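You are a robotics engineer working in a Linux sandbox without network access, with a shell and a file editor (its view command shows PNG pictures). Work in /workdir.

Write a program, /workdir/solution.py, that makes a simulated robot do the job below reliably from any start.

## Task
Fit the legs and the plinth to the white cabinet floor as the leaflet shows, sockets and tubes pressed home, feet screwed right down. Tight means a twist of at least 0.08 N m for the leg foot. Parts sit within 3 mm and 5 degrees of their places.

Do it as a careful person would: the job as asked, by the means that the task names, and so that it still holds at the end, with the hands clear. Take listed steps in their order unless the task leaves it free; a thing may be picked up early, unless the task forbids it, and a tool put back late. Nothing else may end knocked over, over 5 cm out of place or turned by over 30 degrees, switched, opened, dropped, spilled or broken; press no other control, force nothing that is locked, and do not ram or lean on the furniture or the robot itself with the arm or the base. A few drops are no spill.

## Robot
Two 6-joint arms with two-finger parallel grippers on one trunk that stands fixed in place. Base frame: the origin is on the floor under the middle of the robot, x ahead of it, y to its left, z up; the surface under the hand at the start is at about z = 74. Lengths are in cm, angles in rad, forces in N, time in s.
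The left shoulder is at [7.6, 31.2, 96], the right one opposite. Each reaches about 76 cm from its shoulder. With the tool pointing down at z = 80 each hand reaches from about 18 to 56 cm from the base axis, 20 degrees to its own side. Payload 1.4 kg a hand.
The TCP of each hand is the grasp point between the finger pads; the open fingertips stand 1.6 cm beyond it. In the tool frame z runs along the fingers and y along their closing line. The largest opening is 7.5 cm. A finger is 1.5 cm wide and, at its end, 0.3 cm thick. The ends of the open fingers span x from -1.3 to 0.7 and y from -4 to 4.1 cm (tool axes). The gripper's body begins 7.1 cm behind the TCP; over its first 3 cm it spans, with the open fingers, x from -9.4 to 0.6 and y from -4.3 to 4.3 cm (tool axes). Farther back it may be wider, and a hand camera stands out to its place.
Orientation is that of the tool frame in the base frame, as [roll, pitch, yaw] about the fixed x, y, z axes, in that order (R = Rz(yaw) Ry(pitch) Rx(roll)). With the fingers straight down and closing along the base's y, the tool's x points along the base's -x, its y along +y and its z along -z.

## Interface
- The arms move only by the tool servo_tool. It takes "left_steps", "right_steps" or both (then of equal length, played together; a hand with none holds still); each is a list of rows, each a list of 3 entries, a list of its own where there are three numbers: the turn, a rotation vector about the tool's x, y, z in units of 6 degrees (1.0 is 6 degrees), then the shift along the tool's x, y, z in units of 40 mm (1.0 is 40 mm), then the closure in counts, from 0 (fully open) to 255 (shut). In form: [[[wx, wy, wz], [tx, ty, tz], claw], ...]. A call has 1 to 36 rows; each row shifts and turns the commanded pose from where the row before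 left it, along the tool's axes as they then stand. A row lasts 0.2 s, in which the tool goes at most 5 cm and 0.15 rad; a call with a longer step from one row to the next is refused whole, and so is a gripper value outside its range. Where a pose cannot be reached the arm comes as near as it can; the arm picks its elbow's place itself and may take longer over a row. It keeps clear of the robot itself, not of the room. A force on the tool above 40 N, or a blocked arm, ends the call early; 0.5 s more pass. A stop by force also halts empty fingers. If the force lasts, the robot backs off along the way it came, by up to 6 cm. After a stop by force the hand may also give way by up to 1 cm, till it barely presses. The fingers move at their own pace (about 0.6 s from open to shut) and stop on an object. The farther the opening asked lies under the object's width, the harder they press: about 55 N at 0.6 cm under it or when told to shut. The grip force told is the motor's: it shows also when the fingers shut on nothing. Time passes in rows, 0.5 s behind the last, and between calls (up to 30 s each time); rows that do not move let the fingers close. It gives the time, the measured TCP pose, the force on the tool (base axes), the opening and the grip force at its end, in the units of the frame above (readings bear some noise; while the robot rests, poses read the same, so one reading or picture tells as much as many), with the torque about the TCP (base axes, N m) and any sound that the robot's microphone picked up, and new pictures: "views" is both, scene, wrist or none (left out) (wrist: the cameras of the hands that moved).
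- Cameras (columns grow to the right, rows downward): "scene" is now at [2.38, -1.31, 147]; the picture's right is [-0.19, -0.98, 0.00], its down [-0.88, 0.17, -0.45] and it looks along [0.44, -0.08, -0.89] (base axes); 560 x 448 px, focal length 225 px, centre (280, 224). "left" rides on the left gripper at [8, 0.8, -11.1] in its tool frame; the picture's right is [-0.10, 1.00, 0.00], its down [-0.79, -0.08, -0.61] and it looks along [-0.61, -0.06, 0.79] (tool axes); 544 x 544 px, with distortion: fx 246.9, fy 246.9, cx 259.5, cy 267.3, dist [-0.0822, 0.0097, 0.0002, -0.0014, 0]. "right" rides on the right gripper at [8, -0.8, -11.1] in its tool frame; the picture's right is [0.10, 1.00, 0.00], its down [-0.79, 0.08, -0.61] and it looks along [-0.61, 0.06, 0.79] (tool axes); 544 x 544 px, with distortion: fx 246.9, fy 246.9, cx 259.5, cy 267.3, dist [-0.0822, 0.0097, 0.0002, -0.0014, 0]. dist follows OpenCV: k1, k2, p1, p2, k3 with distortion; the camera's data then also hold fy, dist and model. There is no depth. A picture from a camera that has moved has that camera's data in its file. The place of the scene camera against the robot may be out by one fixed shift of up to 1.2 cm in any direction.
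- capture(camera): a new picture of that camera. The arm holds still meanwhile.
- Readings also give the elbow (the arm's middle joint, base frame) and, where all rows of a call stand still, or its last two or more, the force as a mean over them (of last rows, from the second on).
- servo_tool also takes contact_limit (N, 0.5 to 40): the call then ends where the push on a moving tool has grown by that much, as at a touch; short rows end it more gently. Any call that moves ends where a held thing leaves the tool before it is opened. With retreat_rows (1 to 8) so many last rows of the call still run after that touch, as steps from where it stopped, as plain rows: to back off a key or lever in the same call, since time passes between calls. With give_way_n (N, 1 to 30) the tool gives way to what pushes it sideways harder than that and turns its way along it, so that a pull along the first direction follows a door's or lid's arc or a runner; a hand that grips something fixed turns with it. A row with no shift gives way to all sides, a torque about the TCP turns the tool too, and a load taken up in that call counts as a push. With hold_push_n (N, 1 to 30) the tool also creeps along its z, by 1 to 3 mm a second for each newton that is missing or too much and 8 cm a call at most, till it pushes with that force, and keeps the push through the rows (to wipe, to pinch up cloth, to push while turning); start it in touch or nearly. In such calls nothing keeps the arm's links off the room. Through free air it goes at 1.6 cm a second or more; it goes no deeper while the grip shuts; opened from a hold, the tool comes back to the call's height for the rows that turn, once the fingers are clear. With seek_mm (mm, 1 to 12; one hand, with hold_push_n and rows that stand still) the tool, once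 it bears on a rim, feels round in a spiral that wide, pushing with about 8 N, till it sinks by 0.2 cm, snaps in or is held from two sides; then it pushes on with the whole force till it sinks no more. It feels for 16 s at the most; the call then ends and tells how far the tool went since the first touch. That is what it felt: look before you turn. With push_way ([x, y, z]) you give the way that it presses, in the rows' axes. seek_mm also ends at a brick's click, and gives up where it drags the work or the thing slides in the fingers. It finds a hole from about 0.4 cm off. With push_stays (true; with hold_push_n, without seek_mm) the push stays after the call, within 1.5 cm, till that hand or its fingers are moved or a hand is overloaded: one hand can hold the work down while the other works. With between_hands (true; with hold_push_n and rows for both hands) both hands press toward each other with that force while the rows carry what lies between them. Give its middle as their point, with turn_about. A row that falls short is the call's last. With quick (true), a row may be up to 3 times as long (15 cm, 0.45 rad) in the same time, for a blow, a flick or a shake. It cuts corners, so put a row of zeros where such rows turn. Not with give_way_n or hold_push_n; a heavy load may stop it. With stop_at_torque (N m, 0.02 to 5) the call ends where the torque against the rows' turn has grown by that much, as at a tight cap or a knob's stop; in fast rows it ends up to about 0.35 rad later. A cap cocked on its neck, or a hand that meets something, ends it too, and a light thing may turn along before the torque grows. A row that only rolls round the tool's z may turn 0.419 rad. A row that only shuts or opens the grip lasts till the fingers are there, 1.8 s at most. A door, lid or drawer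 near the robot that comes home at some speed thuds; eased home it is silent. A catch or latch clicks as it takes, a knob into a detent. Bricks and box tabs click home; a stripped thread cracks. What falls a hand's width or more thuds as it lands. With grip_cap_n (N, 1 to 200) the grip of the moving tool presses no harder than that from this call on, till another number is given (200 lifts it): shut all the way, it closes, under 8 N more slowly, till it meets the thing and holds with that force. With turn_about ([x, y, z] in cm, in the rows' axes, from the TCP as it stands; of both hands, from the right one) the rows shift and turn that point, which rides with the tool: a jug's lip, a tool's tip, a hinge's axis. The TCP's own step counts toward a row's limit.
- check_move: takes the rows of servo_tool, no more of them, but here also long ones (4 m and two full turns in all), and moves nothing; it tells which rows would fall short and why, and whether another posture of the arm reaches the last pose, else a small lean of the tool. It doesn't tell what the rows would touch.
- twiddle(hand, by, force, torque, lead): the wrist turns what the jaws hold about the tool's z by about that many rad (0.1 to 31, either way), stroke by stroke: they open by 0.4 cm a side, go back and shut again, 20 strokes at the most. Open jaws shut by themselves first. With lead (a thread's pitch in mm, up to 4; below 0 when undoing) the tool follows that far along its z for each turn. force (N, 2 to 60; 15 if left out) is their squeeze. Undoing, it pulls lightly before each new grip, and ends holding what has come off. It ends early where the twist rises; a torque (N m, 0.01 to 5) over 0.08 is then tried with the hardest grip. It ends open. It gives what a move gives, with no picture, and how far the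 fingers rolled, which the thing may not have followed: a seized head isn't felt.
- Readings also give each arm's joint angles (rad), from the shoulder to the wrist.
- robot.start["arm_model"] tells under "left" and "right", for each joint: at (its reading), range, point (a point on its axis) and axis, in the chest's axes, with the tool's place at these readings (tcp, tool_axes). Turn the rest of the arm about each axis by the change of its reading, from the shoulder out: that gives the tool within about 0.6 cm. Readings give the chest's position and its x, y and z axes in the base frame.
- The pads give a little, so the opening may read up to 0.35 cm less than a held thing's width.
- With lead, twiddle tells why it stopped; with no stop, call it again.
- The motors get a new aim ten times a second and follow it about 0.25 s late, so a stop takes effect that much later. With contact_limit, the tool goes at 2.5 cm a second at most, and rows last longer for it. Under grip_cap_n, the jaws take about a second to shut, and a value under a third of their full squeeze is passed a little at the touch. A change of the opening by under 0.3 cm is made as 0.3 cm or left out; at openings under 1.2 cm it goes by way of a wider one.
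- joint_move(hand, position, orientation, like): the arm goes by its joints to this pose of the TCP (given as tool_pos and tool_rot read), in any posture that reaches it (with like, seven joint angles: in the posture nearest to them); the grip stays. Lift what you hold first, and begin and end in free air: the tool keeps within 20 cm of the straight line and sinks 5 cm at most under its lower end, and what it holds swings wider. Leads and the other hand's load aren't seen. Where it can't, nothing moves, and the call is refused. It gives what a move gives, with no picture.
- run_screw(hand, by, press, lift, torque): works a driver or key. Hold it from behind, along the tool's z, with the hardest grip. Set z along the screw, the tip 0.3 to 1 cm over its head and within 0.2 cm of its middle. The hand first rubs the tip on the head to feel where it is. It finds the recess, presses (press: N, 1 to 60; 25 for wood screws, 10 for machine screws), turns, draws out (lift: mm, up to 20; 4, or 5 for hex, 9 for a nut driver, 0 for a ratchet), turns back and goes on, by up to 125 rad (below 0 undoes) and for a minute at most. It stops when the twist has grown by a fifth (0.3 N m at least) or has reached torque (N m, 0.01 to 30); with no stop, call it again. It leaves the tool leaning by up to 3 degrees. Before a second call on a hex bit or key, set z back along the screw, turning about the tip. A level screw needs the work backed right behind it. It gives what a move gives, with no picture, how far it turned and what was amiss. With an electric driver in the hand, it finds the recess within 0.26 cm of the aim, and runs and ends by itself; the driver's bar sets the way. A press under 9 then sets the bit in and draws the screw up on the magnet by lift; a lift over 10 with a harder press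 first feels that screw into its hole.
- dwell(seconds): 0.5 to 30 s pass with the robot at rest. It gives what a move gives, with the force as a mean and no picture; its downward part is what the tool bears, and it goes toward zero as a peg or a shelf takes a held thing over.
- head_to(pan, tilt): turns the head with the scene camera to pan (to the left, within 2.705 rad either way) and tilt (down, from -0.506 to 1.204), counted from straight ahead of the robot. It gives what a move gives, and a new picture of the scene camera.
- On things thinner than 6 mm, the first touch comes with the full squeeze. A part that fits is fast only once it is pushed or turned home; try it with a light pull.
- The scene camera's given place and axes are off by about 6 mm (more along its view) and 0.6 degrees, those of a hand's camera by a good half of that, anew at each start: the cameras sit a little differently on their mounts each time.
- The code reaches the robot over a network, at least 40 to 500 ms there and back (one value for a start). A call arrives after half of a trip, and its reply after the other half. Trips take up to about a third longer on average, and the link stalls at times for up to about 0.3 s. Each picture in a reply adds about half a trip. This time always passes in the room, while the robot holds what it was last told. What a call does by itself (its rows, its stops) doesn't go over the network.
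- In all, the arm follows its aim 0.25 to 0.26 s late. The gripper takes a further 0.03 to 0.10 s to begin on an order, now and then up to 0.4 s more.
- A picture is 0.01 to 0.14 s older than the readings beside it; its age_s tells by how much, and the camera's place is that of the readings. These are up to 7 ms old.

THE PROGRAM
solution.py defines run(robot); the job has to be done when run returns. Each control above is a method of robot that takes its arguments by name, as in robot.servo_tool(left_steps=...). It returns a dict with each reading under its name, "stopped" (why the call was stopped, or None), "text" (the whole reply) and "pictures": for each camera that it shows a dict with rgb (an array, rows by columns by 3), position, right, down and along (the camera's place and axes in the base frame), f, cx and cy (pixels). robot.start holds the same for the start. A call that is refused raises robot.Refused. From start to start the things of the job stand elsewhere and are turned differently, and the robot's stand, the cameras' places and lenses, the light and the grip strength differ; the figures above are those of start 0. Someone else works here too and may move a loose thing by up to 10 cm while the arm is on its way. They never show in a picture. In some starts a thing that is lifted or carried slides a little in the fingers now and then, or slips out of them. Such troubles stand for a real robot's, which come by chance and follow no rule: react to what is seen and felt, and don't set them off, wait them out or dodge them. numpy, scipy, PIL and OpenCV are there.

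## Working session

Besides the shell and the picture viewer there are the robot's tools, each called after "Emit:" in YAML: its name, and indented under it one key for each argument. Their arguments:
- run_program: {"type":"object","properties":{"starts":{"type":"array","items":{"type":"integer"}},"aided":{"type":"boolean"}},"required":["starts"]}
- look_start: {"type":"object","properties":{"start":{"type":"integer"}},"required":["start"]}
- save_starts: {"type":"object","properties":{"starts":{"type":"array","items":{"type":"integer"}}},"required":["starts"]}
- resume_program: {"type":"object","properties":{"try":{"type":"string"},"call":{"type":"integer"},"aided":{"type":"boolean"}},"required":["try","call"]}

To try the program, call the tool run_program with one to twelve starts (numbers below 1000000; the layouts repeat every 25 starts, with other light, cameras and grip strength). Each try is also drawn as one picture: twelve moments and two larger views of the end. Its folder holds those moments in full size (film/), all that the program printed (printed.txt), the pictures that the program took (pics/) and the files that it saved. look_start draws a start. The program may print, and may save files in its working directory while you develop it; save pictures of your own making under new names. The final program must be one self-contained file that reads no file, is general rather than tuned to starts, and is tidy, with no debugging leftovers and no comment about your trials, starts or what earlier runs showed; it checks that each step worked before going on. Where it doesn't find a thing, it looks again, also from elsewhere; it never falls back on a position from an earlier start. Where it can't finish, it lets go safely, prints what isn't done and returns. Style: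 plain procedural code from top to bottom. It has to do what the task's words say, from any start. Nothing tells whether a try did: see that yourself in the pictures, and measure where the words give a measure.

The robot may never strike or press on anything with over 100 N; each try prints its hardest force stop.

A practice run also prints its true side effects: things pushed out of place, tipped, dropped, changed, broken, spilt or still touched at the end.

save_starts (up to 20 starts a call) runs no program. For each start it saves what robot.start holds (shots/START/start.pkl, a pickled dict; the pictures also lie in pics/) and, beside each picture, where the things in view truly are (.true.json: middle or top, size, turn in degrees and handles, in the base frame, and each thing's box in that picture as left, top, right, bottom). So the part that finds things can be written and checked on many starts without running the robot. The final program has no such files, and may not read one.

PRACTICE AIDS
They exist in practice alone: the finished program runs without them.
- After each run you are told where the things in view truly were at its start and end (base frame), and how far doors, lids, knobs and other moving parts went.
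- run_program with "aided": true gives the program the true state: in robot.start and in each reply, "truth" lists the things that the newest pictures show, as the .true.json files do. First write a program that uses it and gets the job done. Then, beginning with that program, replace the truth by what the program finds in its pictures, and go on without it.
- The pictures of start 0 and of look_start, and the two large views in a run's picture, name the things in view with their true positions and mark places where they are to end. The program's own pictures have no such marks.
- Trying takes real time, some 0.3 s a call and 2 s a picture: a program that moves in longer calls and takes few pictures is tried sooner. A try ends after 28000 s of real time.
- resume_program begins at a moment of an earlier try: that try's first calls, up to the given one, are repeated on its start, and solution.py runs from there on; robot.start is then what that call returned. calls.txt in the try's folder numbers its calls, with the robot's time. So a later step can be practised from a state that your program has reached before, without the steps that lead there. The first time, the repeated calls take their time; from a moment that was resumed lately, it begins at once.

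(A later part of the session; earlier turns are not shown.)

```bash
cd /workdir && cat src/a_head.py src/b_arm.py src/c_motion.py
```

```text
"""Fit four legs and the plinth to the cabinet floor, in the order of the leaflet.

Lengths are in cm, angles in rad, forces in N. Poses are 4 x 4 matrices in the work
frame: its origin is on the table under the middle of the cabinet floor, x points to
the plinth's side and z up.
"""
from types import SimpleNamespace

import cv2
import numpy as np
from numpy.linalg import inv, norm
from scipy.spatial.transform import Rotation

DEG = np.pi / 180
X, Y, Z = np.eye(3)

job = SimpleNamespace()


class Setback(Exception):
    """A step did not work out; look again and start it anew."""


# ---------------------------------------------------------------- geometry

def unit(v):
    return v / np.maximum(norm(v, axis=-1, keepdims=True), 1e-9)


def shift(v):
    v = np.asarray(v, float)
    T = np.zeros(v.shape[:-1] + (4, 4)) + np.eye(4)
    T[..., :3, 3] = v
    return T


def turn(axis, angle=1.0):
    w = np.asarray(axis, float) * np.asarray(angle, float)[..., None]
    T = shift(w * 0)
    T[..., :3, :3] = Rotation.from_rotvec(w.reshape(-1, 3)).as_matrix().reshape(w.shape + (3,))
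    return T


def frame(x, y, z, origin):
    T = shift(origin)
    u, _, vt = np.linalg.svd(np.stack([x, y, z], -1))
    T[..., :3, :3] = u @ vt
    return T


def apply(T, points):
    return points @ np.swapaxes(T[..., :3, :3], -1, -2) + T[..., None, :3, 3]


def spot(T, point=(0, 0, 0)):
    return T[..., :3, :3] @ np.asarray(point, float) + T[..., :3, 3]


def nudged(T, step):
    """T shifted by step[:3] and turned about its own origin by step[3:], in outer axes."""
    moved = turn(step[..., 3:]) @ T
    moved[..., :3, 3] = T[..., :3, 3] + step[..., :3]
    return moved


def step_to(A, B):
    """The step that nudges A onto B."""
    return np.r_[spot(B) - spot(A), Rotation.from_matrix(B[:3, :3] @ A[:3, :3].T).as_rotvec()]


def lean(T):
    return np.arccos(np.clip(T[..., 2, 2], -1, 1))


def jacobian(function, x, h=1e-4):
    y = function(x)
    return y, np.stack([(function(x + d) - y) / h for d in np.eye(len(x)) * h], -1)


# ---------------------------------------------------------------- the arm's model

LINKS = np.array([[2, 0, 0], [0, 0, 26.4], [24.5, 0, 6], [7.4, 0, 0], [0, 0, 0], [16.63, 0, -4.4]])
AXES = np.array([Z, Y, Y, Y, Z, X])
FLANGE = turn(Y, 90 * DEG)
DOWN = turn(Y, 180 * DEG)
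LOWEST = np.array([-2.0, -1.5, -1.24, -1.52, -1.5, -2.04])
HIGHEST = np.array([2.0, 2.04, 1.46, 1.52, 1.5, 2.04])
STIFFNESS = np.array([80, 80, 80, 10, 10, 10])                 # N m / rad
FRICTION = np.array([6, 8, 8, 18, 17, 14]) * 1e-3              # lag of a moving joint, rad
LOAD_FRICTION = np.array([2, 2, 2, 8, 8, 8]) * 1e-3            # and its growth, rad / N m
DAMPING = np.array([0.05, 0.05, 0.05, 0.15, 0.12, 0.1])        # s
BACKLASH = np.array([0.18, 0.08, 0.01, 0.05, 0.13, 0.08]) * DEG
MASSES = np.array([0, 1.47, 0.98, 0.47, 0.4, 0.7])
ROW_TIME = 0.2

# What is learnt anew in each job: joint zeros, pose of the shoulder, pose of the camera on
# its mount, and the flex of the joints.
ERROR_MEAN = np.r_[np.zeros(10), -0.9 * DEG, np.zeros(7), np.array([0, .04, .04, .35, .3, 0]) * DEG]
ERROR_SPREAD = np.r_[np.array([.5, .5, .5, 3, 3, 3]) * DEG, 2, 2, 1, np.array([.3, .4, 1]) * DEG,
                     .25, .25, .25, np.full(3, .3 * DEG), np.array([.01, .01, .02, .1, .1, .01]) * DEG]


def joint_frames(q):
    """The frames of the six joints and of the tool, from the shoulder."""
    frames, T = [], np.eye(4)
    turns = turn(AXES, q)
    for j in range(6):
        frames.append(T @ turns[..., j, :, :])
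        T = frames[-1] @ shift(LINKS[j])
    return np.stack(frames + [T @ FLANGE], -3)


def joint_angles(T):
    """Joint angles for tool poses given from the shoulder; nan where out of reach."""
    wrist = spot(T, [-4.4, 0, -16.63])
    swing = np.arctan2(wrist[..., 1], wrist[..., 0])
    M = turn(Z, -swing) @ T @ FLANGE.T
    pitch = np.arctan2(-M[..., 2, 0], M[..., 0, 0])
    out = norm(wrist[..., :2], axis=-1) - 2 - 7.4 * np.cos(pitch)
    up = wrist[..., 2] + 7.4 * np.sin(pitch)
    upper, fore = norm(LINKS[1]), norm(LINKS[2])
    cosine = (out ** 2 + up ** 2 - upper ** 2 - fore ** 2) / (2 * upper * fore)
    bend = np.arccos(np.where(abs(cosine) <= 1, cosine, np.nan))
    shoulder = np.arctan2(out, up) - np.arctan2(fore * np.sin(bend), upper + fore * np.cos(bend))
    elbow = bend - np.arctan2(LINKS[2, 0], LINKS[2, 2])
    return np.stack([swing, shoulder, elbow, pitch - shoulder - elbow,
                     np.arcsin(np.clip(M[..., 1, 0], -1, 1)),
                     np.arctan2(-M[..., 1, 2], M[..., 1, 1])], -1)


def joint_rates(q, point=(0, 0, 0)):
    """How a point of the tool shifts, and the tool turns, with each joint (6 x 6)."""
    frames = joint_frames(q)
    axes = np.einsum("jab,jb->ja", frames[:6, :3, :3], AXES)
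    return np.c_[np.cross(axes, spot(frames[6], point) - spot(frames[:6])), axes].T


def weight_torque(q):
    frames = joint_frames(q)
    origins = spot(frames)
    middles = (origins[:6] + origins[1:]) / 2
    middles[4:] = origins[4] + np.outer([2, 8], frames[6, :3, 2])
    axes = np.einsum("jab,jb->ja", frames[:6, :3, :3], AXES)
    levers = np.array([MASSES[j:] @ (middles[j:] - origins[j]) for j in range(6)])
    return np.sum(np.cross(levers, -0.0981 * Z) * axes, 1)


def shoulder_pose(arm, errors=None):
    return nudged(arm.shoulder, (arm.errors if errors is None else errors)[6:12])


def tool_pose(arm, q=None):
    return shoulder_pose(arm) @ joint_frames(arm.q if q is None else q)[..., 6, :, :]


def posture(arm, T, margin=0.05):
    """The arm's true joint angles for tool poses; nan where it can't take them."""
    q = joint_angles(inv(shoulder_pose(arm)) @ T)
    motor = q - arm.errors[:6]
    within = np.all((motor > LOWEST + margin) & (motor < HIGHEST - margin), -1)
    return np.where(within[..., None], q, np.nan)


def true_angles(arm, errors):
    torque = weight_torque(arm.motor) - arm.effort
    return arm.motor + errors[:6] + errors[18:] * torque - BACKLASH * arm.way


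def camera_pose(arm, errors):
    tool = shoulder_pose(arm, errors) @ joint_frames(true_angles(arm, errors))[6]
    return tool @ nudged(arm.mount, errors[12:18])


def read_pose(reply, hand):
    T = shift(reply[hand + "_tool_pos"])
    T[:3, :3] = Rotation.from_euler("xyz", reply[hand + "_tool_rot"]).as_matrix()
    return T


def given_camera(picture):
    return frame(picture["right"], picture["down"], picture["along"], picture["position"])


def read_arm(arm, reply):
    """Take over a reply's readings; the tool's pose is told more finely than the joints."""
    a = reply[arm.name + "_joint angles"]
    motor = np.array([-arm.side * a[0], a[1], a[3] - np.pi / 2, a[4],
                      arm.side * (a[5] - np.pi / 2), -arm.side * a[6]])
    weights = np.array([100, 100, 100, 2000, 2000, 2000])
    miss = step_to(joint_frames(motor)[6], inv(arm.root) @ read_pose(reply, arm.name)) * weights
    rates = joint_rates(motor) * weights[:, None]
    motor += np.linalg.solve(rates.T @ rates + 1e6 * np.eye(6), rates.T @ miss)
    if arm.motor is not None:
        arm.way = np.clip(arm.way + (motor - arm.motor) / np.maximum(BACKLASH, 0.002), -1, 1)
    arm.motor = motor
    arm.q = true_angles(arm, arm.errors)
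    arm.opening = reply[arm.name + "_gripper_width"]
    arm.reply = reply


def make_arm(name, side):
    start = job.robot.start
    arm = SimpleNamespace(
        name=name, side=side, root=shift([6, 30 * side, 96]), shoulder=shift([6, 30 * side, 96]),
        mount=inv(read_pose(start, name)) @ given_camera(start["pictures"][name]),
        errors=ERROR_MEAN.copy(), doubt=np.diag(ERROR_SPREAD ** 2), lag=np.zeros((2, 6)),
        motor=None, way=np.zeros(6), effort=np.zeros(6), claw=0, load=None, grip=None)
    read_arm(arm, start)
    arm.command = arm.motor.copy()
    return arm


# ---------------------------------------------------------------- driving the joints

def closure(opening):
    return int(np.clip(round(255 * (1 - opening / 7.5)), 0, 255))


def command_rows(arm, commands):
    """servo_tool's rows for a run of motor commands; long steps are split up."""
    rows, last = [], arm.command
    for command in commands:
        pieces = 1
        while True:
            between = np.linspace(last, command, pieces + 1)
            poses = joint_frames(between)[:, 6]
            steps = inv(poses[:-1]) @ poses[1:]
            turns = Rotation.from_matrix(steps[:, :3, :3]).as_rotvec()
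            if norm(turns, axis=1).max() < 0.145 and norm(spot(steps), axis=1).max() < 4.8:
                break
            pieces += 1
        for w, t, q in zip(turns, spot(steps), between[1:]):
            rows.append(([(w / (6 * DEG)).tolist(), (t / 4).tolist(), arm.claw], q))
        last = command
    return rows


def take_up_command(arm):
    """After a stop the commanded pose is unknown: set it to where the tool is."""
    arm.command = np.clip(arm.motor, LOWEST, HIGHEST)
    T = arm.root @ joint_frames(arm.command)[6]
    arm.effort = np.zeros(6)
    try:
        read_arm(arm, job.robot.joint_move(
            hand=arm.name, position=spot(T).tolist(), like=arm.reply[arm.name + "_joint angles"],
            orientation=Rotation.from_matrix(T[:3, :3]).as_euler("xyz").tolist()))
    except job.robot.Refused:
        pass


def send(arm, commands, picture=False):
    rows = command_rows(arm, np.clip(commands, LOWEST, HIGHEST))
    while rows:
        batch, rows = rows[:36], rows[36:]
        reply = job.robot.servo_tool(**{arm.name + "_steps": [row for row, _ in batch]},
                                     views="wrist" if picture and not rows else "none")
        arm.command = batch[-1][1]
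        read_arm(arm, reply)
        if reply["stopped"] or "out of reach" in reply["text"]:
            take_up_command(arm)
            raise Setback(f"the {arm.name} arm was stopped: {reply['stopped'] or 'out of reach'}")


def motor_command(arm, q, way, effort):
    """The command that brings the joints to q, moving them this way against their friction."""
    torque = weight_torque(q) - effort
    lag = FRICTION + LOAD_FRICTION * abs(torque) + np.where(way > 0, arm.lag[0], arm.lag[1])
    return q - arm.errors[:6] - arm.errors[18:] * torque + way * (lag + BACKLASH) + effort / STIFFNESS


def effort_for(arm, q, wrench=np.zeros(6), point=(0, 0, 0)):
    """Joint torques that bear the load and exert a wrench (N, N cm) at a point of the tool."""
    effort = joint_rates(q, point).T @ np.ravel(np.reshape(wrench, (2, 3)) @ shoulder_pose(arm)[:3, :3])
    if arm.load:
        effort += joint_rates(q, spot(arm.grip))[2] * arm.load.kind.weight
    return effort / 100


def follow(arm, path, rest=2, picture=False, learn=True):
    """Go through free air along a run of postures, one a row."""
    commands, last, way = [], arm.q, np.zeros(6)
    turned_at = arm.q.copy()
    for q in list(path) + [path[-1]] * rest:
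        new_way = np.where(abs(q - last) > 1e-4, np.sign(q - last), way)
        turned_at = np.where(new_way != way, last, turned_at)
        way = new_way
        arm.effort = effort_for(arm, q)
        commands.append(motor_command(arm, q, way, arm.effort) + DAMPING * (q - last) / ROW_TIME)
        last = q
    send(arm, commands, picture)
    if learn and rest >= 2:
        short = np.clip((last - arm.q) * way, -0.01, 0.01)
        telling = (abs(last - turned_at) > 0.012) | (short > 0)
        arm.lag += 0.5 * short * telling * np.array([way > 0, way < 0])
        arm.lag = np.clip(arm.lag, -0.012, 0.02)


def eased(rows):
    """Shares of a way, row by row, that start and end gently."""
    t = np.arange(1, rows + 1) / rows
    return t * t * (3 - 2 * t)


def straight_path(arm, goal, speed):
    start = tool_pose(arm)
    step = step_to(start, goal)
    rows = int(max(norm(step[:3]), 20 * norm(step[3:])) / (speed * ROW_TIME)) + 2
    path = posture(arm, nudged(start, np.outer(eased(rows), step)), 0.0)
    if np.isnan(path[-1]).any():
        raise Setback("a pose is out of reach")
    return path[~np.isnan(path).any(1)]


def glide(arm, goal, speed=5.0, **options):
    follow(arm, straight_path(arm, goal, speed), **options)


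def swing_path(start, goal):
    poses = joint_frames(np.linspace(start, goal, 9))[:, 6]
    steps = np.array([step_to(a, b) for a, b in zip(poses, poses[1:])])
    rows = int(8 * max(norm(steps[:, :3], axis=1).max() / 4.0, norm(steps[:, 3:], axis=1).max() / 0.125)) + 3
    speeds = np.minimum(np.minimum(np.arange(1, rows + 1), np.arange(rows, 0, -1) - 0.3), 3)
    return start + np.outer(np.cumsum(speeds) / speeds.sum(), goal - start)


def set_fingers(arm, opening, rows=2, picture=False):
    arm.claw = closure(opening)
    send(arm, [arm.command] * rows, picture)
```

```bash
cd /workdir && cat src/d_parts.py src/e_camera.py
```

```text
# ---------------------------------------------------------------- shapes
# A shape is a table of upright prisms: middle (3), half sizes (3), corner radius, bore radius.

def rod(radius, bottom, top, bore=0.0, x=0.0, y=0.0):
    return [x, y, (bottom + top) / 2, radius, radius, (top - bottom) / 2, radius, bore]


def box(xs, ys, zs, corner=0.0):
    spans = np.array([xs, ys, zs], float)
    return [*spans.mean(1), *abs(spans[:, 1] - spans[:, 0]) / 2, corner, 0.0]


def distance(shape, points):
    """Signed distance of points from a shape."""
    x, y, z = (abs(points[..., k, None] - shape[:, k]) for k in range(3))
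    u, v = x - shape[:, 3] + shape[:, 6], y - shape[:, 4] + shape[:, 6]
    side = np.where((u > 0) & (v > 0), np.sqrt(u * u + v * v), np.maximum(u, v)) - shape[:, 6]
    if shape[:, 7].any():
        side = np.where(shape[:, 7] > 0, np.maximum(side, shape[:, 7] - np.sqrt(x * x + y * y)), side)
    up = z - shape[:, 5]
    return np.where((side > 0) & (up > 0), np.sqrt(side * side + up * up), np.maximum(side, up)).min(-1)


def blocked(shape, points, eye):
    """Which of the lines from points to the eye pass through the shape."""
    start = points[:, None] - shape[:, :3]
    way = unit(eye - points)[:, None] + 1e-9
    walls = (np.array([-1, 1])[:, None, None, None] * (shape[:, 3:6] - 0.02) - start) / way
    enter = np.maximum(walls.min(0).max(-1), 0)
    leave = np.minimum(walls.max(0).min(-1), norm(eye - points, axis=1)[:, None])
    flat = np.sum(way[..., :2] ** 2, -1)
    nearest = -np.sum(start[..., :2] * way[..., :2], -1) / flat
    beside = np.sum(start[..., :2] ** 2, -1) - nearest ** 2 * flat

    def length_within(radius):
        half = np.sqrt(np.maximum(radius ** 2 - beside, 0) / flat)
        return np.maximum(np.minimum(leave, nearest + half) - np.maximum(enter, nearest - half), 0)

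    outer = norm(shape[:, 3:5] - shape[:, 6:7], axis=1) + shape[:, 6] - 0.02
    rounded = (shape[:, 6] > 0) & (shape[:, 6] < shape[:, 3])
    return (length_within(outer - 0.15 * rounded) - length_within(shape[:, 7] + 0.02) > 0.03).any(1)


def ticks(low, high, gap):
    count = max(int(round(abs(high - low) / gap)), 1)
    return low + (np.arange(count) + 0.5) * (high - low) / count


def sharp_edges(shape, gap):
    """Points and directions (6) along the outer edges of a shape."""
    edges = []
    for index, (x, y, z, a, b, h, corner, bore) in enumerate(shape):
        rim, own = [], []
        for sign in (-1, 1):
            if corner < a:
                rim += [[t, sign * b, 1, 0] for t in ticks(corner - a, a - corner, gap)]
                rim += [[sign * a, t, 0, 1] for t in ticks(corner - b, b - corner, gap)]
            if corner == 0:
                own += [[x + sign * a, y + s * b, t, 0, 0, 1] for s in (-1, 1) for t in ticks(z - h, z + h, gap)]
        for radius, u, v in ((corner, a - corner, b - corner), (bore, 0, 0)):
            for angle in ticks(0, 2 * np.pi, gap / radius) if radius else ():
                c, s = np.cos(angle), np.sin(angle)
                rim.append([np.sign(c) * u + radius * c, np.sign(s) * v + radius * s, -s, c])
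        own = np.array(own + [[x + u, y + v, level, c, s, 0] for u, v, c, s in rim for level in (z - h, z + h)])
        others = np.delete(shape, index, 0)
        edges.append(own[distance(others, own[:, :3]) > 0.01] if len(others) else own)
    return np.vstack(edges)


def outline(kind, eye):
    """The edges and contours of a part that an eye sees, in the part's own frame."""
    edges = [kind.edges]
    for x, y, z, a, _, h, corner, _ in kind.shape:
        away = np.hypot(eye[0] - x, eye[1] - y)
        if corner == a < away:
            levels = ticks(z - h, z + h, kind.gap)
            for angle in np.arctan2(eye[1] - y, eye[0] - x) + np.array([-1, 1]) * np.arccos(a / away):
                edges.append([x + a * np.cos(angle), y + a * np.sin(angle), 0, 0, 0, 1]
                             + np.outer(levels, [0, 0, 1, 0, 0, 0]))
    edges = np.vstack(edges)
    return edges[~blocked(kind.shape, edges[:, :3], eye)]


def make_kind(name, pieces, gap=0.25, **facts):
    shape = np.array(pieces, float)
    low, high = (shape[:, :3] - shape[:, 3:6]).min(0), (shape[:, :3] + shape[:, 3:6]).max(0)
    return SimpleNamespace(name=name, shape=shape, gap=gap, edges=sharp_edges(shape, gap),
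                           middle=(low + high) / 2, size=norm(high - low) / 2, height=high[2], **facts)


# ---------------------------------------------------------------- the parts and the bench

TABLE_HEIGHT = 74.0
FLOOR_TOP = 1.8
FLOOR_HALF = np.array([13.0, 15.0])
LEGS = np.array([[5.2, -10.5, 0], [5.2, 10.5, 0], [-8.5, -10.5, 0], [-8.5, 10.5, 0]])
PEGS = [(x, y) for x in (-2.1, 2.1) for y in (-2.1, 2.1)]
HOLES = np.array([leg + [x, y, FLOOR_TOP] for leg in LEGS for x, y in PEGS])
HOLE_RADIUS = 0.4


def pinches(heights, depth):
    """Tool poses that pinch a round part across its axis, from all sides and at all slants."""
    height, around, slant = (a.ravel() for a in np.meshgrid(heights, np.arange(24) * 15, np.arange(36) * 10))
    return (shift(np.outer(height, Z)) @ turn(Z, around * DEG) @ turn(Y, slant * DEG)
            @ shift([0.1 + 0.4 * depth, 0, depth - 0.85]))


def edge_grips():
    """Tool poses that take the plinth by its upper edge."""
    along, slant, height = (a.ravel() for a in np.meshgrid(np.arange(-6, 7), np.arange(-50, 51, 5), [7.5, 8.5]))
    poses = shift(np.outer(along, Y) + np.outer(height, Z) + 0.8 * X) @ turn(X, slant * DEG)
    return np.concatenate([poses @ turn(Z, side * 90 * DEG) @ DOWN for side in (-1, 1)])


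# home: height of a part's underside once it is fitted; entry: how far above that it first
# meets its seat; rests: the leans at which it can lie; symmetry: like turns about its axis.
SOCKET = make_kind(
    "leg socket", [box((-2.9, 2.9), (-2.9, 2.9), (0.85, 1.3), 0.6), rod(2.0, 1.3, 3.1, 1.7)]
    + [rod(0.35, 0, 0.85, x=x, y=y) for x, y in PEGS],
    weight=0.3, width=4.0, grasps=pinches([2.45], 0), home=0.97, entry=0.83, rests=[0], symmetry=4)
TUBE = make_kind(
    "leg tube", [rod(1.38, 0, 0.25), rod(1.6, 0.25, 5.4), rod(1.6, 5.4, 8.4, 1.22)],
    weight=0.4, width=3.2, grasps=pinches([1.6, 4.2, 5.6, 7.0], 0.25), home=2.3, entry=1.75, rests=[0, 90],
    symmetry=24)
CLIP = make_kind(
    "plinth clip", [rod(2.05, 0, 1.6, 1.65), box((1.9, 3.05), (-0.9, 0.9), (0, 0.4)),
                    box((3.05, 3.35), (-1.3, 1.3), (0, 3.4))],
    weight=0.1, width=4.1, grasps=pinches([1.25], 0), home=4.05, entry=6.65, rests=[0], symmetry=1)
FOOT = make_kind(
    "leg foot", [rod(0.97, 0, 2.2), rod(2.33, 2.2, 3.4)],
    weight=0.3, width=4.7, grasps=pinches([2.8], 0.6), home=8.5, entry=2.2, rests=[0, 58], symmetry=24)
PLINTH = make_kind(
    "plinth board", [box((0, 1.6), (-15, 15), (0, 9.8))]
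    + [box((-0.7, 0), (y - 2.05, y + 2.05), (3.0, 5.2)) for y in (-10.5, 10.5)], gap=0.4,
    weight=3.0, width=1.6, grasps=edge_grips(), home=1.8, entry=2.65, rests=[], symmetry=1)

TABLE = make_kind("table", [box((-22, 55), (-65, 65), (-4, 0))], gap=2)
FLOOR = make_kind(
    "cabinet floor", [box((-13, 13), (-15, 15), (-1, FLOOR_TOP))]
    + [box((9 * x, 15 * x), (11 * y, 17 * y), (-1, 1.2)) for x in (-1, 1) for y in (-1, 1)], gap=2)
BLOCK = make_kind("block", [box((-15, -1), (-35.5, -21.5), (0, 3))], gap=0.5)
RACK = make_kind("rack", [box((x - 0.75, x + 0.75), (y - 0.75, y + 0.75), (0, 2.5))
                          for x in (-6.5, 5.5) for y in (-40, -43.9)])
LEAFLET = make_kind("leaflet", [box((0, 1), (-21.5, 21.5), (0, 32))], gap=1)
TRUNK = make_kind("robot's trunk", [box((-20, 17), (-43, 43), (86, 90.5))], gap=4)


def make_thing(kind, pose, sure=True):
    return SimpleNamespace(kind=kind, pose=pose, sure=sure, fitted=False)


def resting(kind, tilt):
    """The pose of a part that lies at this lean on a top, with its middle over the origin."""
    T = turn(Y, tilt * DEG) @ shift(-kind.middle)
    return shift(-Z * apply(T, kind.edges[:, :3])[:, 2].min()) @ T


def middle(thing):
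    return spot(thing.pose, thing.kind.middle)


# ---------------------------------------------------------------- cameras

def make_view(picture, pose):
    lens = np.array([[picture["f"], 0, picture["cx"]],
                     [0, picture.get("fy", picture["f"]), picture["cy"]], [0, 0, 1]])
    rgb = np.asarray(picture["rgb"], np.float32)
    free = np.zeros(rgb.shape[:2], np.float32)
    free[3:-3, 3:-3] = 1
    return SimpleNamespace(rgb=rgb, smooth=cv2.GaussianBlur(rgb, (0, 0), 0.6), free=free, pose=pose, arm=None,
                           lens=lens, dist=np.asarray(picture.get("dist", np.zeros(5)), float))


def project(view, points, pose=None):
    """Pixels of points; those behind the camera or far outside its field land far off."""
    pose = view.pose if pose is None else pose
    local = (points - spot(pose)) @ pose[:3, :3]
    x, y = np.moveaxis(np.clip(local[..., :2] / np.maximum(local[..., 2:], 1e-3), -3, 3), -1, 0)
    k1, k2, p1, p2, k3 = view.dist
    r2 = x * x + y * y
    radial = 1 + r2 * (k1 + r2 * (k2 + r2 * k3))
    bent = np.stack([x * radial + 2 * p1 * x * y + p2 * (r2 + 2 * x * x),
                     y * radial + 2 * p2 * x * y + p1 * (r2 + 2 * y * y)], -1)
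    return bent * np.diag(view.lens)[:2] + view.lens[:2, 2]


def rays(view, pixels):
    flat = cv2.undistortPointsIter(np.array(pixels, float).reshape(-1, 1, 2), view.lens, view.dist,
                                   None, None, (cv2.TERM_CRITERIA_COUNT, 20, 0))[:, 0]
    return unit(np.c_[flat, np.ones(len(flat))]) @ view.pose[:3, :3].T


def sample(image, pixels):
    """Values of an image at pixels given as (rows, columns, 2); zero outside it."""
    return cv2.remap(image, np.ascontiguousarray(pixels, np.float32), None, cv2.INTER_LINEAR)


def plane_grid(xs, ys, z):
    return np.stack(np.broadcast_arrays(xs[:, None], ys[None], z), -1)


def warmth(rgb):
    """High on wood, about zero on white, grey and black, whatever the shade."""
    return (rgb[..., 0] - rgb[..., 2]) / (rgb[..., 0] + rgb[..., 2] + 10)


def find_floor(view):
    """The pose of the cabinet floor in the base frame: a white board with wood all round."""
    cell = 0.25
    grid = plane_grid(np.arange(10, 95, cell), np.arange(-60, 60, cell), TABLE_HEIGHT + FLOOR_TOP)
    top = sample(view.rgb, project(view, grid))
    white = np.log(top[..., 2] + 10) - 3 * warmth(top)
    around = plane_grid(np.arange(-80, 81) * cell, np.arange(-80, 81) * cell, 0)
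    best = (0.35, None)
    for yaw in np.arange(-20, 20.1, 0.5) * DEG:
        outside = (abs(apply(turn(Z, -yaw), around))[..., :2] - FLOOR_HALF).max(-1)
        pattern = (np.clip(-outside / 0.3, -1, 1) * (abs(outside) < 2.5)).astype(np.float32)
        band = (abs(outside) < 2.5).astype(np.float32)
        pattern -= band * pattern.sum() / band.sum()
        match = cv2.matchTemplate(white, pattern / (band.sum() / 2), cv2.TM_CCORR)
        _, score, _, (j, i) = cv2.minMaxLoc(match)
        if score > best[0]:
            best = (score, shift(grid[i + 80, j + 80] - FLOOR_TOP * Z) @ turn(Z, yaw))
    return best[1]


def dark_dots(view):
    """Middles and areas of the small dark dots on white."""
    smooth = cv2.GaussianBlur(view.rgb, (0, 0), 0.8)
    grey = smooth.mean(2)
    ground = cv2.morphologyEx(grey, cv2.MORPH_CLOSE, np.ones((31, 31)))
    shade = grey / (ground + 1)
    count, labels, stats, _ = cv2.connectedComponentsWithStats((shade < 0.7).astype(np.uint8))
    dots = []
    for label in range(1, count):
        x, y, w, h, area = stats[label]
        if not 6 <= area <= 900 or area < 0.45 * w * h or min(x, y) < 4 or max(x + w, y + h) > len(grey) - 4:
            continue
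        box = np.s_[y - 4:y + h + 4, x - 4:x + w + 4]
        dot = cv2.dilate((labels[box] == label).astype(np.uint8), np.ones((3, 3)))
        ring = cv2.dilate(dot, np.ones((5, 5))) > cv2.dilate(dot, np.ones((3, 3)))
        level = np.median(grey[box][ring])
        if level < 60 or grey[box][ring].min() < 0.82 * level or warmth(smooth[box][ring].mean(0)) > 0.13:
            continue
        weight = np.clip((0.9 - grey[box] / level) / 0.35, 0, 1) * dot
        rows, columns = np.mgrid[box]
        if weight.sum() > 3:
            dots.append([np.average(columns, weights=weight), np.average(rows, weights=weight), area])
    return np.array(dots).reshape(-1, 3)


def match_holes(view, slack):
    """Pair dots with the floor's holes; the camera may point off by slack."""
    dots = dark_dots(view)
    if len(dots) < 2:
        return dots[:0, :2], HOLES[:0]
    seen = rays(view, dots[:, :2])
    far = norm(HOLES - spot(view.pose), axis=1)
    expected = unit(HOLES - spot(view.pose))
    sides = [project(view, HOLES + HOLE_RADIUS * d) - project(view, HOLES) for d in (X, Y)]
    areas = np.pi * abs(sides[0][:, 0] * sides[1][:, 1] - sides[0][:, 1] * sides[1][:, 0])
    alike = abs(np.log((dots[:, 2:] + 8) / (1.15 * areas + 8))) < 0.4 + 2 * slack
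    i, j = np.nonzero(alike & (norm(seen[:, None] - expected, axis=2) < slack))
    if not len(i):
        return dots[:0, :2], HOLES[:0]
    rolls = np.linspace(-0.5, 0.5, 7)[:, None] * slack
    turns = (turn(expected[j], rolls) @ turn(np.cross(seen[i], expected[j]))).reshape(-1, 4, 4)
    misses = norm(apply(turns, seen)[:, :, None] - expected, axis=3) * far + 99 * ~alike
    reach = min(0.3 + 8 * slack, 1.8)
    misses = misses[np.maximum(0, 1 - misses.min(1) / reach).sum(1).argmax()]
    found = misses.min(0) < reach
    return dots[misses.argmin(0)[found], :2], HOLES[found]


def calibrate(arm, view):
    """Refine the arm's errors, and this view's pose, on the holes that it shows."""
    _, rates = jacobian(lambda e: step_to(view.pose, camera_pose(arm, e)), arm.errors)
    jitter = np.diag(np.r_[np.full(3, 0.04), np.full(3, 0.1 * DEG)] ** 2)
    doubt = rates @ arm.doubt @ rates.T + jitter
    slack = 0.02 + 2 * np.sqrt(np.trace(doubt[3:, 3:]) + np.trace(doubt[:3, :3]) / 900)
    pixels, holes = match_holes(view, slack)
    while len(holes) >= (9 if slack > 0.15 else 3):
        step = np.zeros(6)
        for _ in range(4):
            miss, slope = jacobian(
                lambda s: (project(view, holes, nudged(view.pose, s)) - pixels).ravel() / 0.25, step)
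            known = slope.T @ slope + inv(doubt)
            step -= np.linalg.solve(known, slope.T @ miss + inv(doubt) @ step)
        miss = norm(miss.reshape(-1, 2), axis=1)
        if miss.max() < 2.5:
            if step @ inv(doubt) @ step < 40:
                gain = arm.doubt @ rates.T @ inv(doubt)
                arm.errors = arm.errors + gain @ step
                arm.doubt = arm.doubt - gain @ (doubt - inv(known)) @ gain.T
                arm.q = true_angles(arm, arm.errors)
            view.pose = nudged(view.pose, step)
            return len(holes)
        keep = miss < miss.max()
        pixels, holes = pixels[keep], holes[keep]
    return 0


def mask_hand(view):
    """Mark the pixels that the fingers and their rails cover."""
    pad = [[0.7, 0, 1.7], [-0.9, 0, 1.7], [-5.5, 0, -3.2], [-9.4, 0, -5.2], [0.7, 0, -6]]
    back = [[0.7, 0, 1.7], [0.7, 0.3, 1.7], [0.7, 0.6, -0.6], [0.7, 2.4, -5], [0.7, 2.4, -7], [0.7, 0, -7]]
    faces = [(np.array(face) + Y * view.arm.opening / 2) * [1, side, 1] for face in (pad, back) for side in (-1, 1)]
    faces.append(np.array([[-9.4, -5, -5.4], [-9.4, 5, -5.4], [0.7, 5, -5.8], [0.7, 5, -11],
                           [0.7, -5, -11], [0.7, -5, -5.8]]))
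    for face in faces:
        corners = [np.rint(project(view, apply(view.tool, face))).astype(np.int32)]
        cv2.fillPoly(view.free, corners, 0)
        cv2.polylines(view.free, corners, True, 0, 5)


def hand_view(arm):
    """The picture that came with the last move, or else a new one."""
    if arm.name not in arm.reply["pictures"] or arm.reply is job.robot.start:
        send(arm, [arm.command], picture=True)
    view = make_view(arm.reply["pictures"].pop(arm.name), camera_pose(arm, arm.errors))
    view.arm = arm
    view.holes = calibrate(arm, view)
    view.tool = view.pose @ inv(nudged(arm.mount, arm.errors[12:18]))
    mask_hand(view)
    return view
```

```bash
cd /workdir && cat src/f_fit.py src/h_plan.py exp/dev.py
```

```text
# ---------------------------------------------------------------- fitting shapes to pictures

def in_sight(view, points, ignore=()):
    """Which points lie in the picture, with neither the hand nor a known thing before them."""
    clear = sample(view.free, project(view, points)[None])[0] > 0.99
    eye = spot(view.pose)
    for thing in job.things:
        if thing.sure and not any(thing is other for other in ignore) and clear.any():
            into = inv(thing.pose)
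            middle = spot(thing.pose, thing.kind.middle)
            if norm(np.cross(unit(points - eye), middle - eye), axis=1).min() < thing.kind.size:
                clear &= ~blocked(thing.kind.shape, apply(into, points), spot(into, eye))
    return clear


def contrast(change, level):
    """How surely a change of colour per pixel is an edge, from 0 to 1."""
    power = np.mean(change ** 2, -1)
    return power / (power + (0.8 + 0.012 * level.mean(-1)) ** 2)


def edge_peaks(view, pixels, normals, reach):
    """Offsets and strengths of the picture's edges along each normal."""
    offsets = np.arange(-reach - 1, reach + 2)
    colours = sample(view.smooth, pixels[:, None] + offsets[:, None] * normals[:, None])
    along = normals[:, None, ::-1] * [1.2, -1.2]
    for sign in (-1, 1):
        colours += sample(view.smooth, pixels[:, None] + offsets[:, None] * normals[:, None] + sign * along)
    change = np.gradient(colours / 3, axis=1)
    size = norm(change, axis=2)
    before, here, after = size[:, :-2], size[:, 1:-1], size[:, 2:]
    fine = np.clip((after - before) / (2 * np.maximum(2 * here - before - after, 1e-6)), -0.5, 0.5)
    strength = contrast(change, colours / 3)[:, 1:-1] * (here >= before) * (here > after)
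    return offsets[1:-1] + fine, strength


def fit(view, kind, pose, spread, ignore=()):
    """Fit a part's edges to a picture. The rows of spread are the steps by which it may be off.

    Gives the pose, the share of the edges in sight that were found, and their length in cm.
    """
    amounts = np.zeros(len(spread))
    for stage in range(3):
        now = nudged(pose, amounts @ spread)
        edges = outline(kind, spot(inv(now), spot(view.pose)))
        edges = edges[in_sight(view, apply(now, edges[:, :3]), ignore)]
        if len(edges) < 12:
            return pose, 0.0, 0.0
        pixels, rates = jacobian(lambda a: project(view, apply(nudged(pose, a @ spread), edges[:, :3])), amounts)
        along = project(view, apply(now, edges[:, :3] + 0.01 * edges[:, 3:])) - pixels
        normals = unit(along)[:, ::-1] * [1, -1]
        slope = np.einsum("na,nak->nk", normals, rates)
        sight = unit(spot(inv(now), spot(view.pose)) - edges[:, :3])
        lengths = kind.gap * norm(np.cross(edges[:, 3:], sight), axis=1)
        reach = int(np.clip(2.5 * norm(slope, axis=1).max(), 4, 40)) if stage == 0 else 5
        offsets, strength = edge_peaks(view, pixels, normals, reach)
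        blur = max(1.3, reach / 10)
        steps = np.zeros((1, len(spread)))
        if stage == 0:
            field = cv2.GaussianBlur(strength, (0, 1), blur) * blur * 2.5
            trials = np.random.default_rng(0).normal(size=(1500, len(spread))) * np.linspace(0, 1.3, 1500)[:, None] ** 0.4
            columns = np.clip(np.rint(trials @ slope.T).astype(int) + reach, 0, 2 * reach)
            merit = np.minimum(field, 1)[np.arange(len(edges)), columns] @ lengths - 0.1 * np.sum(trials ** 2, 1)
            steps = np.r_[steps, trials[np.argsort(-merit)[:6]]]
        for width in np.geomspace(blur, 0.7, 6):
            miss = offsets - (steps @ slope.T)[..., None]
            pull = strength * np.exp(-0.5 * (miss / width) ** 2)
            share = pull / (pull.sum(2, keepdims=True) + 0.15) * lengths[:, None] * 4
            known = np.einsum("sn,na,nb->sab", share.sum(2), slope, slope) + np.eye(len(spread))
            wanted = np.sum(share * offsets, 2) @ slope - amounts
            steps = np.linalg.solve(known, wanted[..., None])[..., 0]
        found = pull.max(2) @ lengths
        best = np.argmax(found - 0.1 * np.sum((amounts + steps) ** 2, 1))
        amounts = amounts + steps[best]
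    return nudged(pose, amounts @ spread), found[best] / lengths.sum(), lengths.sum()


# ---------------------------------------------------------------- keeping clear

FINGER_BALLS = np.array([[x, r, z, r] for z, r, back, count in [
    (1.45, 0.15, -0.7, 3), (0.7, 0.22, -1.35, 3), (-0.2, 0.3, -2.1, 4), (-1.3, 0.45, -2.9, 4),
    (-2.6, 0.7, -3.8, 4), (-4.2, 1.0, -5.4, 4), (-5.8, 1.3, -8.2, 5)] for x in np.linspace(back, 0.6 - r, count)])
BODY_BALLS = np.array([[x, y, -7.6, 2.0] for x in np.linspace(-8, -0.8, 4) for y in np.linspace(-3.3, 3.3, 4)]
                      + [[-4.4, 0, z, 3.7] for z in (-11, -14, -17)]
                      + [[8.5, 0.8, -11.8, 2.6], [8.5, -0.8, -11.8, 2.6], [5, 0, -13, 2], [2, 0, -13, 2]])
ARM_BALLS = [(3, [7.4, 0, 4]), (3, [7.4, 0, 7]), (3, [0, 0, 0]), (3, [2, 0, 5]), (2, [17, 0, 6]), (2, [9, 0, 6])]


def gaps_to(things, points, radii):
    """The least distance of each set of balls from each thing, counted up to 4 cm."""
    gaps = np.full((len(things),) + points.shape[:-1], 4.0)
    for gap, thing in zip(gaps, things):
        near = norm(points - middle(thing), axis=-1) - radii < thing.kind.size + 4
        local = apply(inv(thing.pose), points[near])
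        gap[near] = distance(thing.kind.shape, local) - np.broadcast_to(radii, near.shape)[near]
    return np.minimum(gaps.min(-1), 4.0)


def arm_gaps(arm, q, opening, things, loaded=False):
    frames = shoulder_pose(arm) @ joint_frames(q)
    finger = FINGER_BALLS + [0, opening / 2, 0, 0]
    balls = np.vstack([finger, finger * [1, -1, 1, 1], BODY_BALLS])
    if loaded:
        points = arm.load.kind.edges[::5, :3]
        balls = np.vstack([balls, np.c_[apply(arm.grip, points), np.full(len(points), 0.1)]])
    links = [spot(frames[:, joint], point)[:, None] for joint, point in ARM_BALLS]
    points = np.concatenate([apply(frames[:, 6], balls[:, :3])] + links, 1)
    return gaps_to(things, points, np.r_[balls[:, 3], np.full(len(links), 3.7)])


def raised(arm, q, height, back):
    """The posture with the tool lifted to a height and drawn back toward the shoulder."""
    T = tool_pose(arm, q)
    inward = unit((spot(arm.shoulder) - spot(T)) * [1, 1, 0])
    steps = [np.r_[inward * more + Z * max(height - T[2, 3], 0), np.cross(Z, inward) * slant * DEG]
             for slant in (0, 15, 30) for more in back + np.arange(0, 12, 2)]
    postures = np.vstack([posture(arm, nudged(T, np.array(steps))), q])
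    return postures[~np.isnan(postures[:, 0])][0]


def route(arm, goal):
    """Postures, row by row, that take the arm and its load to the goal clear of everything."""
    best = (-0.5, None)
    opening = max(arm.opening, 7.5 * (1 - arm.claw / 255))
    for height, back in [(0, 0), (10, 0), (14, 0), (18, 0), (22, 0), (14, 6), (22, 8), (28, 4), (28, 14)]:
        stops = [arm.q, raised(arm, arm.q, height, back), raised(arm, goal, height, back), goal]
        path = np.vstack([swing_path(a, b) for a, b in zip(stops, stops[1:]) if abs(a - b).max() > 1e-3] + [goal])
        gaps = arm_gaps(arm, path, opening, job.things + job.bench, bool(arm.load))
        places = spot(tool_pose(arm, path))
        wanted = np.minimum(*(gaps[:, [end]] + 0.2 * norm(places - places[end], axis=1) for end in (0, -1)))
        spare = np.min(gaps - np.minimum(wanted - 0.2, 2.0))
        if spare >= 0:
            return path
        best = max(best, (spare, path), key=lambda entry: entry[0])
    if best[1] is None:
        raise Setback("there is no clear way for the arm")
    return best[1]


def rest_posture(arm):
    return np.array([0.8 * arm.side, 0.2, -0.2, 1.3, 0, 0])


def park(arm):
    if abs(arm.q - rest_posture(arm)).max() > 0.15:
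        follow(arm, route(arm, rest_posture(arm)), rest=0)


def travel(arm, goal, **options):
    """Take the tool to a pose, with the other arm out of the way."""
    q = posture(arm, goal, 0.01)
    if np.isnan(q).any():
        raise Setback("a pose is out of reach")
    for other in job.arms:
        if other is not arm:
            park(other)
    follow(arm, route(arm, q), **options)


# ---------------------------------------------------------------- choosing grasps

HOVER = 4.0
MOVE_COST = 4.0


def strain(arm, T, rise):
    """How awkward tool poses are that are come to from above; infinite where out of reach."""
    cost = (lean(T @ DOWN) / (45 * DEG)) ** 2 + (T[..., 2, 1] / 0.2) ** 2
    for lift in (0, rise):
        q = posture(arm, shift(np.multiply.outer(lift, Z)) @ T) - arm.errors[:6]
        spare = np.minimum(q - LOWEST, HIGHEST - q)
        cost = cost + 0.7 * np.sum(np.maximum(1 - spare / [0.3, 0.3, 0.5, 0.2, 0.3, 0.3], 0) ** 2, -1)
    return np.nan_to_num(cost, nan=np.inf)


def crowding(arm, T, opening, things):
    """How near the open hand comes to things at these poses; infinite where it touches."""
    gaps = arm_gaps(arm, posture(arm, T, 0), opening, things)
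    return np.where(gaps.min(0) > 0.08, 3 * np.sum(np.maximum(1 - gaps, 0) ** 2, 0), np.inf)


def reach_costs(kind, places, rise):
    """The strain of every grasp at every place, by place, arm and grasp."""
    costs = np.full((len(places), 2, len(kind.grasps)), np.inf)
    upward = np.einsum("pa,gab->pgb", places[:, 2, :3], kind.grasps[:, :3, :3])
    p, g = np.nonzero((upward[..., 2] < -0.45) & (abs(upward[..., 1]) < 0.3))
    for a, arm in enumerate(job.arms):
        costs[p, a, g] = strain(arm, places[p] @ kind.grasps[g], rise)
    return costs


def way_stations(thing):
    """Poses in which a part may be put down on the way, to be taken anew."""
    others = [other for other in job.things if other is not thing]
    spots = np.array([[x, 0, FLOOR_TOP] for x in (-8, -1.5, 5)])
    spots = list(spots[gaps_to(others, spots[:, None] + Z, 4.0).min(0, initial=4) > 1.5])
    grid = plane_grid(np.arange(-14, 20, 2), np.arange(-56, 57, 2), 0).reshape(-1, 3)
    room = gaps_to(others + [item for item in job.bench if item.kind is not TABLE], grid[:, None] + Z, 4.5).min(0)
    for arm in job.arms:
        merit = np.where(room > 0.5, room - 0.2 * norm(grid - spot(arm.shoulder, [38, 0, -22]), axis=1), -np.inf)
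        for _ in range(2):
            if merit.max() > -np.inf:
                spots.append(grid[merit.argmax()])
                merit[norm(grid - spots[-1], axis=1) < 8] = -np.inf
    rests = [resting(thing.kind, tilt) for tilt in thing.kind.rests]
    return np.array([shift(place) @ turn(Z, yaw * DEG) @ rest for place in spots for rest in rests
                     for yaw in range(0, 360, 30)]).reshape(-1, 4, 4)


def plan_carry(thing, goals):
    """The first move of the easiest way to bring a part to one of its goals, or None.

    A part that lies on its side may be taken askew: the closing fingers swing it round.
    """
    kind = thing.kind
    twists = np.array([0, -20, 20, -40, 40] if abs(thing.pose[2, 2]) < 0.7 else [0]) * DEG
    starts = shift(middle(thing)) @ turn(Z, twists) @ shift(-middle(thing)) @ thing.pose
    stations = way_stations(thing)
    places = np.concatenate([starts, goals, stations])
    role = np.repeat(["start", "goal", "station"], [len(starts), len(goals), len(stations)])
    costs = np.concatenate([reach_costs(kind, starts, HOVER), 2 * reach_costs(kind, goals, kind.entry + 2),
                            reach_costs(kind, stations, HOVER)])
    costs[:len(starts)] += (abs(twists) / (12 * DEG))[:, None, None]
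    sunk = spot(kind.grasps, [0, 0, 0.85])[:, 2] < min(kind.middle[2], 1.0) + (kind is TUBE) * 3
    costs[np.ix_(role == "goal", [0, 1], sunk)] = np.inf
    openings = np.full(len(places), kind.width + 2.0)
    openings[1:len(starts)] = 7.5
    others = [other for other in job.things if other is not thing] + job.bench
    checked = np.zeros(len(places), bool)
    while True:
        to_go = np.where(role == "goal", 0, np.inf)
        for _ in range(4):
            onward = costs + np.where(role == "start", np.inf, to_go)[:, None, None]
            total = costs + onward.min(0) + MOVE_COST
            to_go = np.where(role == "goal", 0, total.min((1, 2)))
        way, grasps = [to_go[:len(starts)].argmin()], []
        if np.isinf(to_go[way[0]]):
            return None
        while role[way[-1]] != "goal":
            grasps.append(np.unravel_index(total[way[-1]].argmin(), total.shape[1:]))
            way.append(onward[(slice(None),) + grasps[-1]].argmin())
        if checked[way].all():
            a, g = grasps[0]
            usable = (role == "goal") | checked & (role == "station")
            return SimpleNamespace(arm=job.arms[a], pick=places[way[0]] @ kind.grasps[g], grip=inv(kind.grasps[g]),
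                                   opening=openings[way[0]], cost=to_go[way[0]], moves=len(grasps),
                                   places=places[usable], to_go=to_go[usable])
        for p in (p for p in way if not checked[p]):
            checked[p] = True
            itself = make_thing(kind, thing.pose if role[p] == "start" else places[p])
            for arm, row in zip(job.arms, costs[p]):
                open_to = np.isfinite(row)
                if open_to.any():
                    row[open_to] += crowding(arm, places[p] @ kind.grasps[open_to], openings[p], others + [itself])



# ======== dev harness
import pickle, time, os
np.set_printoptions(precision=2, suppress=True, linewidth=200)
DEV = SimpleNamespace(n=0, tag='', truth=[], F=None, clock=0, calls=0)
class Spy:
    def __init__(s, r):
        s.r = r; s.start = r.start; s.Refused = r.Refused; s.note(r.start)
    def note(s, out):
        if 'clock' in out: DEV.clock = out['clock']
        if out.get('truth') is not None:
            DEV.truth = out['truth']
            for t in DEV.truth:
                if DEV.F is None and t['name'] == 'plinth board': DEV.F = np.array([t['centre'][0] + .5, t['centre'][1] + 41.6, 74])
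    def __getattr__(s, k):
        f = getattr(s.r, k)
        def g(**kw):
            DEV.calls += 1
            out = f(**kw); s.note(out)
            for key in out:
                if 'sound' in key or 'heard' in key: print(f'      [{DEV.calls}] {key}: {out[key]}')
            return out
        return g
def truth(name):
    return [(np.array(t['centre']) - DEV.F, t['yaw'], t['tilt']) for t in DEV.truth if name in t['name']]
def near_truth(name, p):
    L = truth(name)
    return min(L, key=lambda t: norm(t[0] - p)) if L else None
def dump(view):
    d = dict(rgb=view.rgb.astype(np.uint8), pose=view.pose, lens=view.lens, dist=view.dist, tag=DEV.tag, truth=DEV.truth, F=DEV.F, call=DEV.calls)
    if view.arm: d.update(hand=view.arm.name, tool=view.tool, opening=view.arm.opening, holes=view.holes)
    d['job'] = {k: v for k, v in vars(job).items() if k != 'robot'}
    keep = [a.reply for a in job.arms]
    for a in job.arms: a.reply = {k: v for k, v in a.reply.items() if k != 'pictures'}
    pickle.dump(d, open(f'v{DEV.n:03d}.pkl', 'wb')); DEV.n += 1
    for a, r in zip(job.arms, keep): a.reply = r
_hand_view = hand_view
def hand_view(arm):
    v = _hand_view(arm); dump(v); return v
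import builtins
_log = []
def print(*a):
    if not _log: _log.append(open('log.txt', 'w'))
    builtins.print(*a, file=_log[0], flush=True)
def restore(robot, run, n):
    import glob
    d = pickle.load(open(sorted(glob.glob(f'/workdir/runs/{run}*'))[-1] + f'/v{n:03d}.pkl', 'rb'))
    DEV.F = d['F']; DEV.calls = d['call']; DEV.n = n + 1
    vars(job).update(d['job']); job.robot = Spy(robot)
    kinds = {k.name: k for k in globals().values() if isinstance(k, SimpleNamespace) and hasattr(k, 'edges')}
    for t in job.things + [a.load for a in job.arms if a.load]: t.kind = kinds.get(t.kind.name, t.kind)
    return job.arms
KINDS = {k.name: k for k in (SOCKET, TUBE, CLIP, FOOT, PLINTH)}
def true_thing(t, F):
    k = KINDS[t['name']]; c = np.array(t['centre']) - F; yaw = t['yaw']; tilt = t['tilt']
    if k is TUBE and tilt > 45: yaw += 180
    if k is CLIP: yaw += 90
    if k is PLINTH: yaw += 90
    return make_thing(k, shift(c) @ turn(Z, yaw * DEG) @ turn(Y, (tilt if tilt > 8 else 0) * DEG) @ shift(-k.middle))
def true_bench(F):
    return [make_thing(k, np.eye(4)) for k in (TABLE, FLOOR, BLOCK, RACK)] + [make_thing(TRUNK, shift(-F))]
def true_goals(kind, leg):
    if kind is PLINTH: return shift([8.6, 0, kind.home])[None]
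    return shift(LEGS[leg] + kind.home * Z) @ turn(Z, np.arange(kind.symmetry) * 2 * np.pi / kind.symmetry)
```

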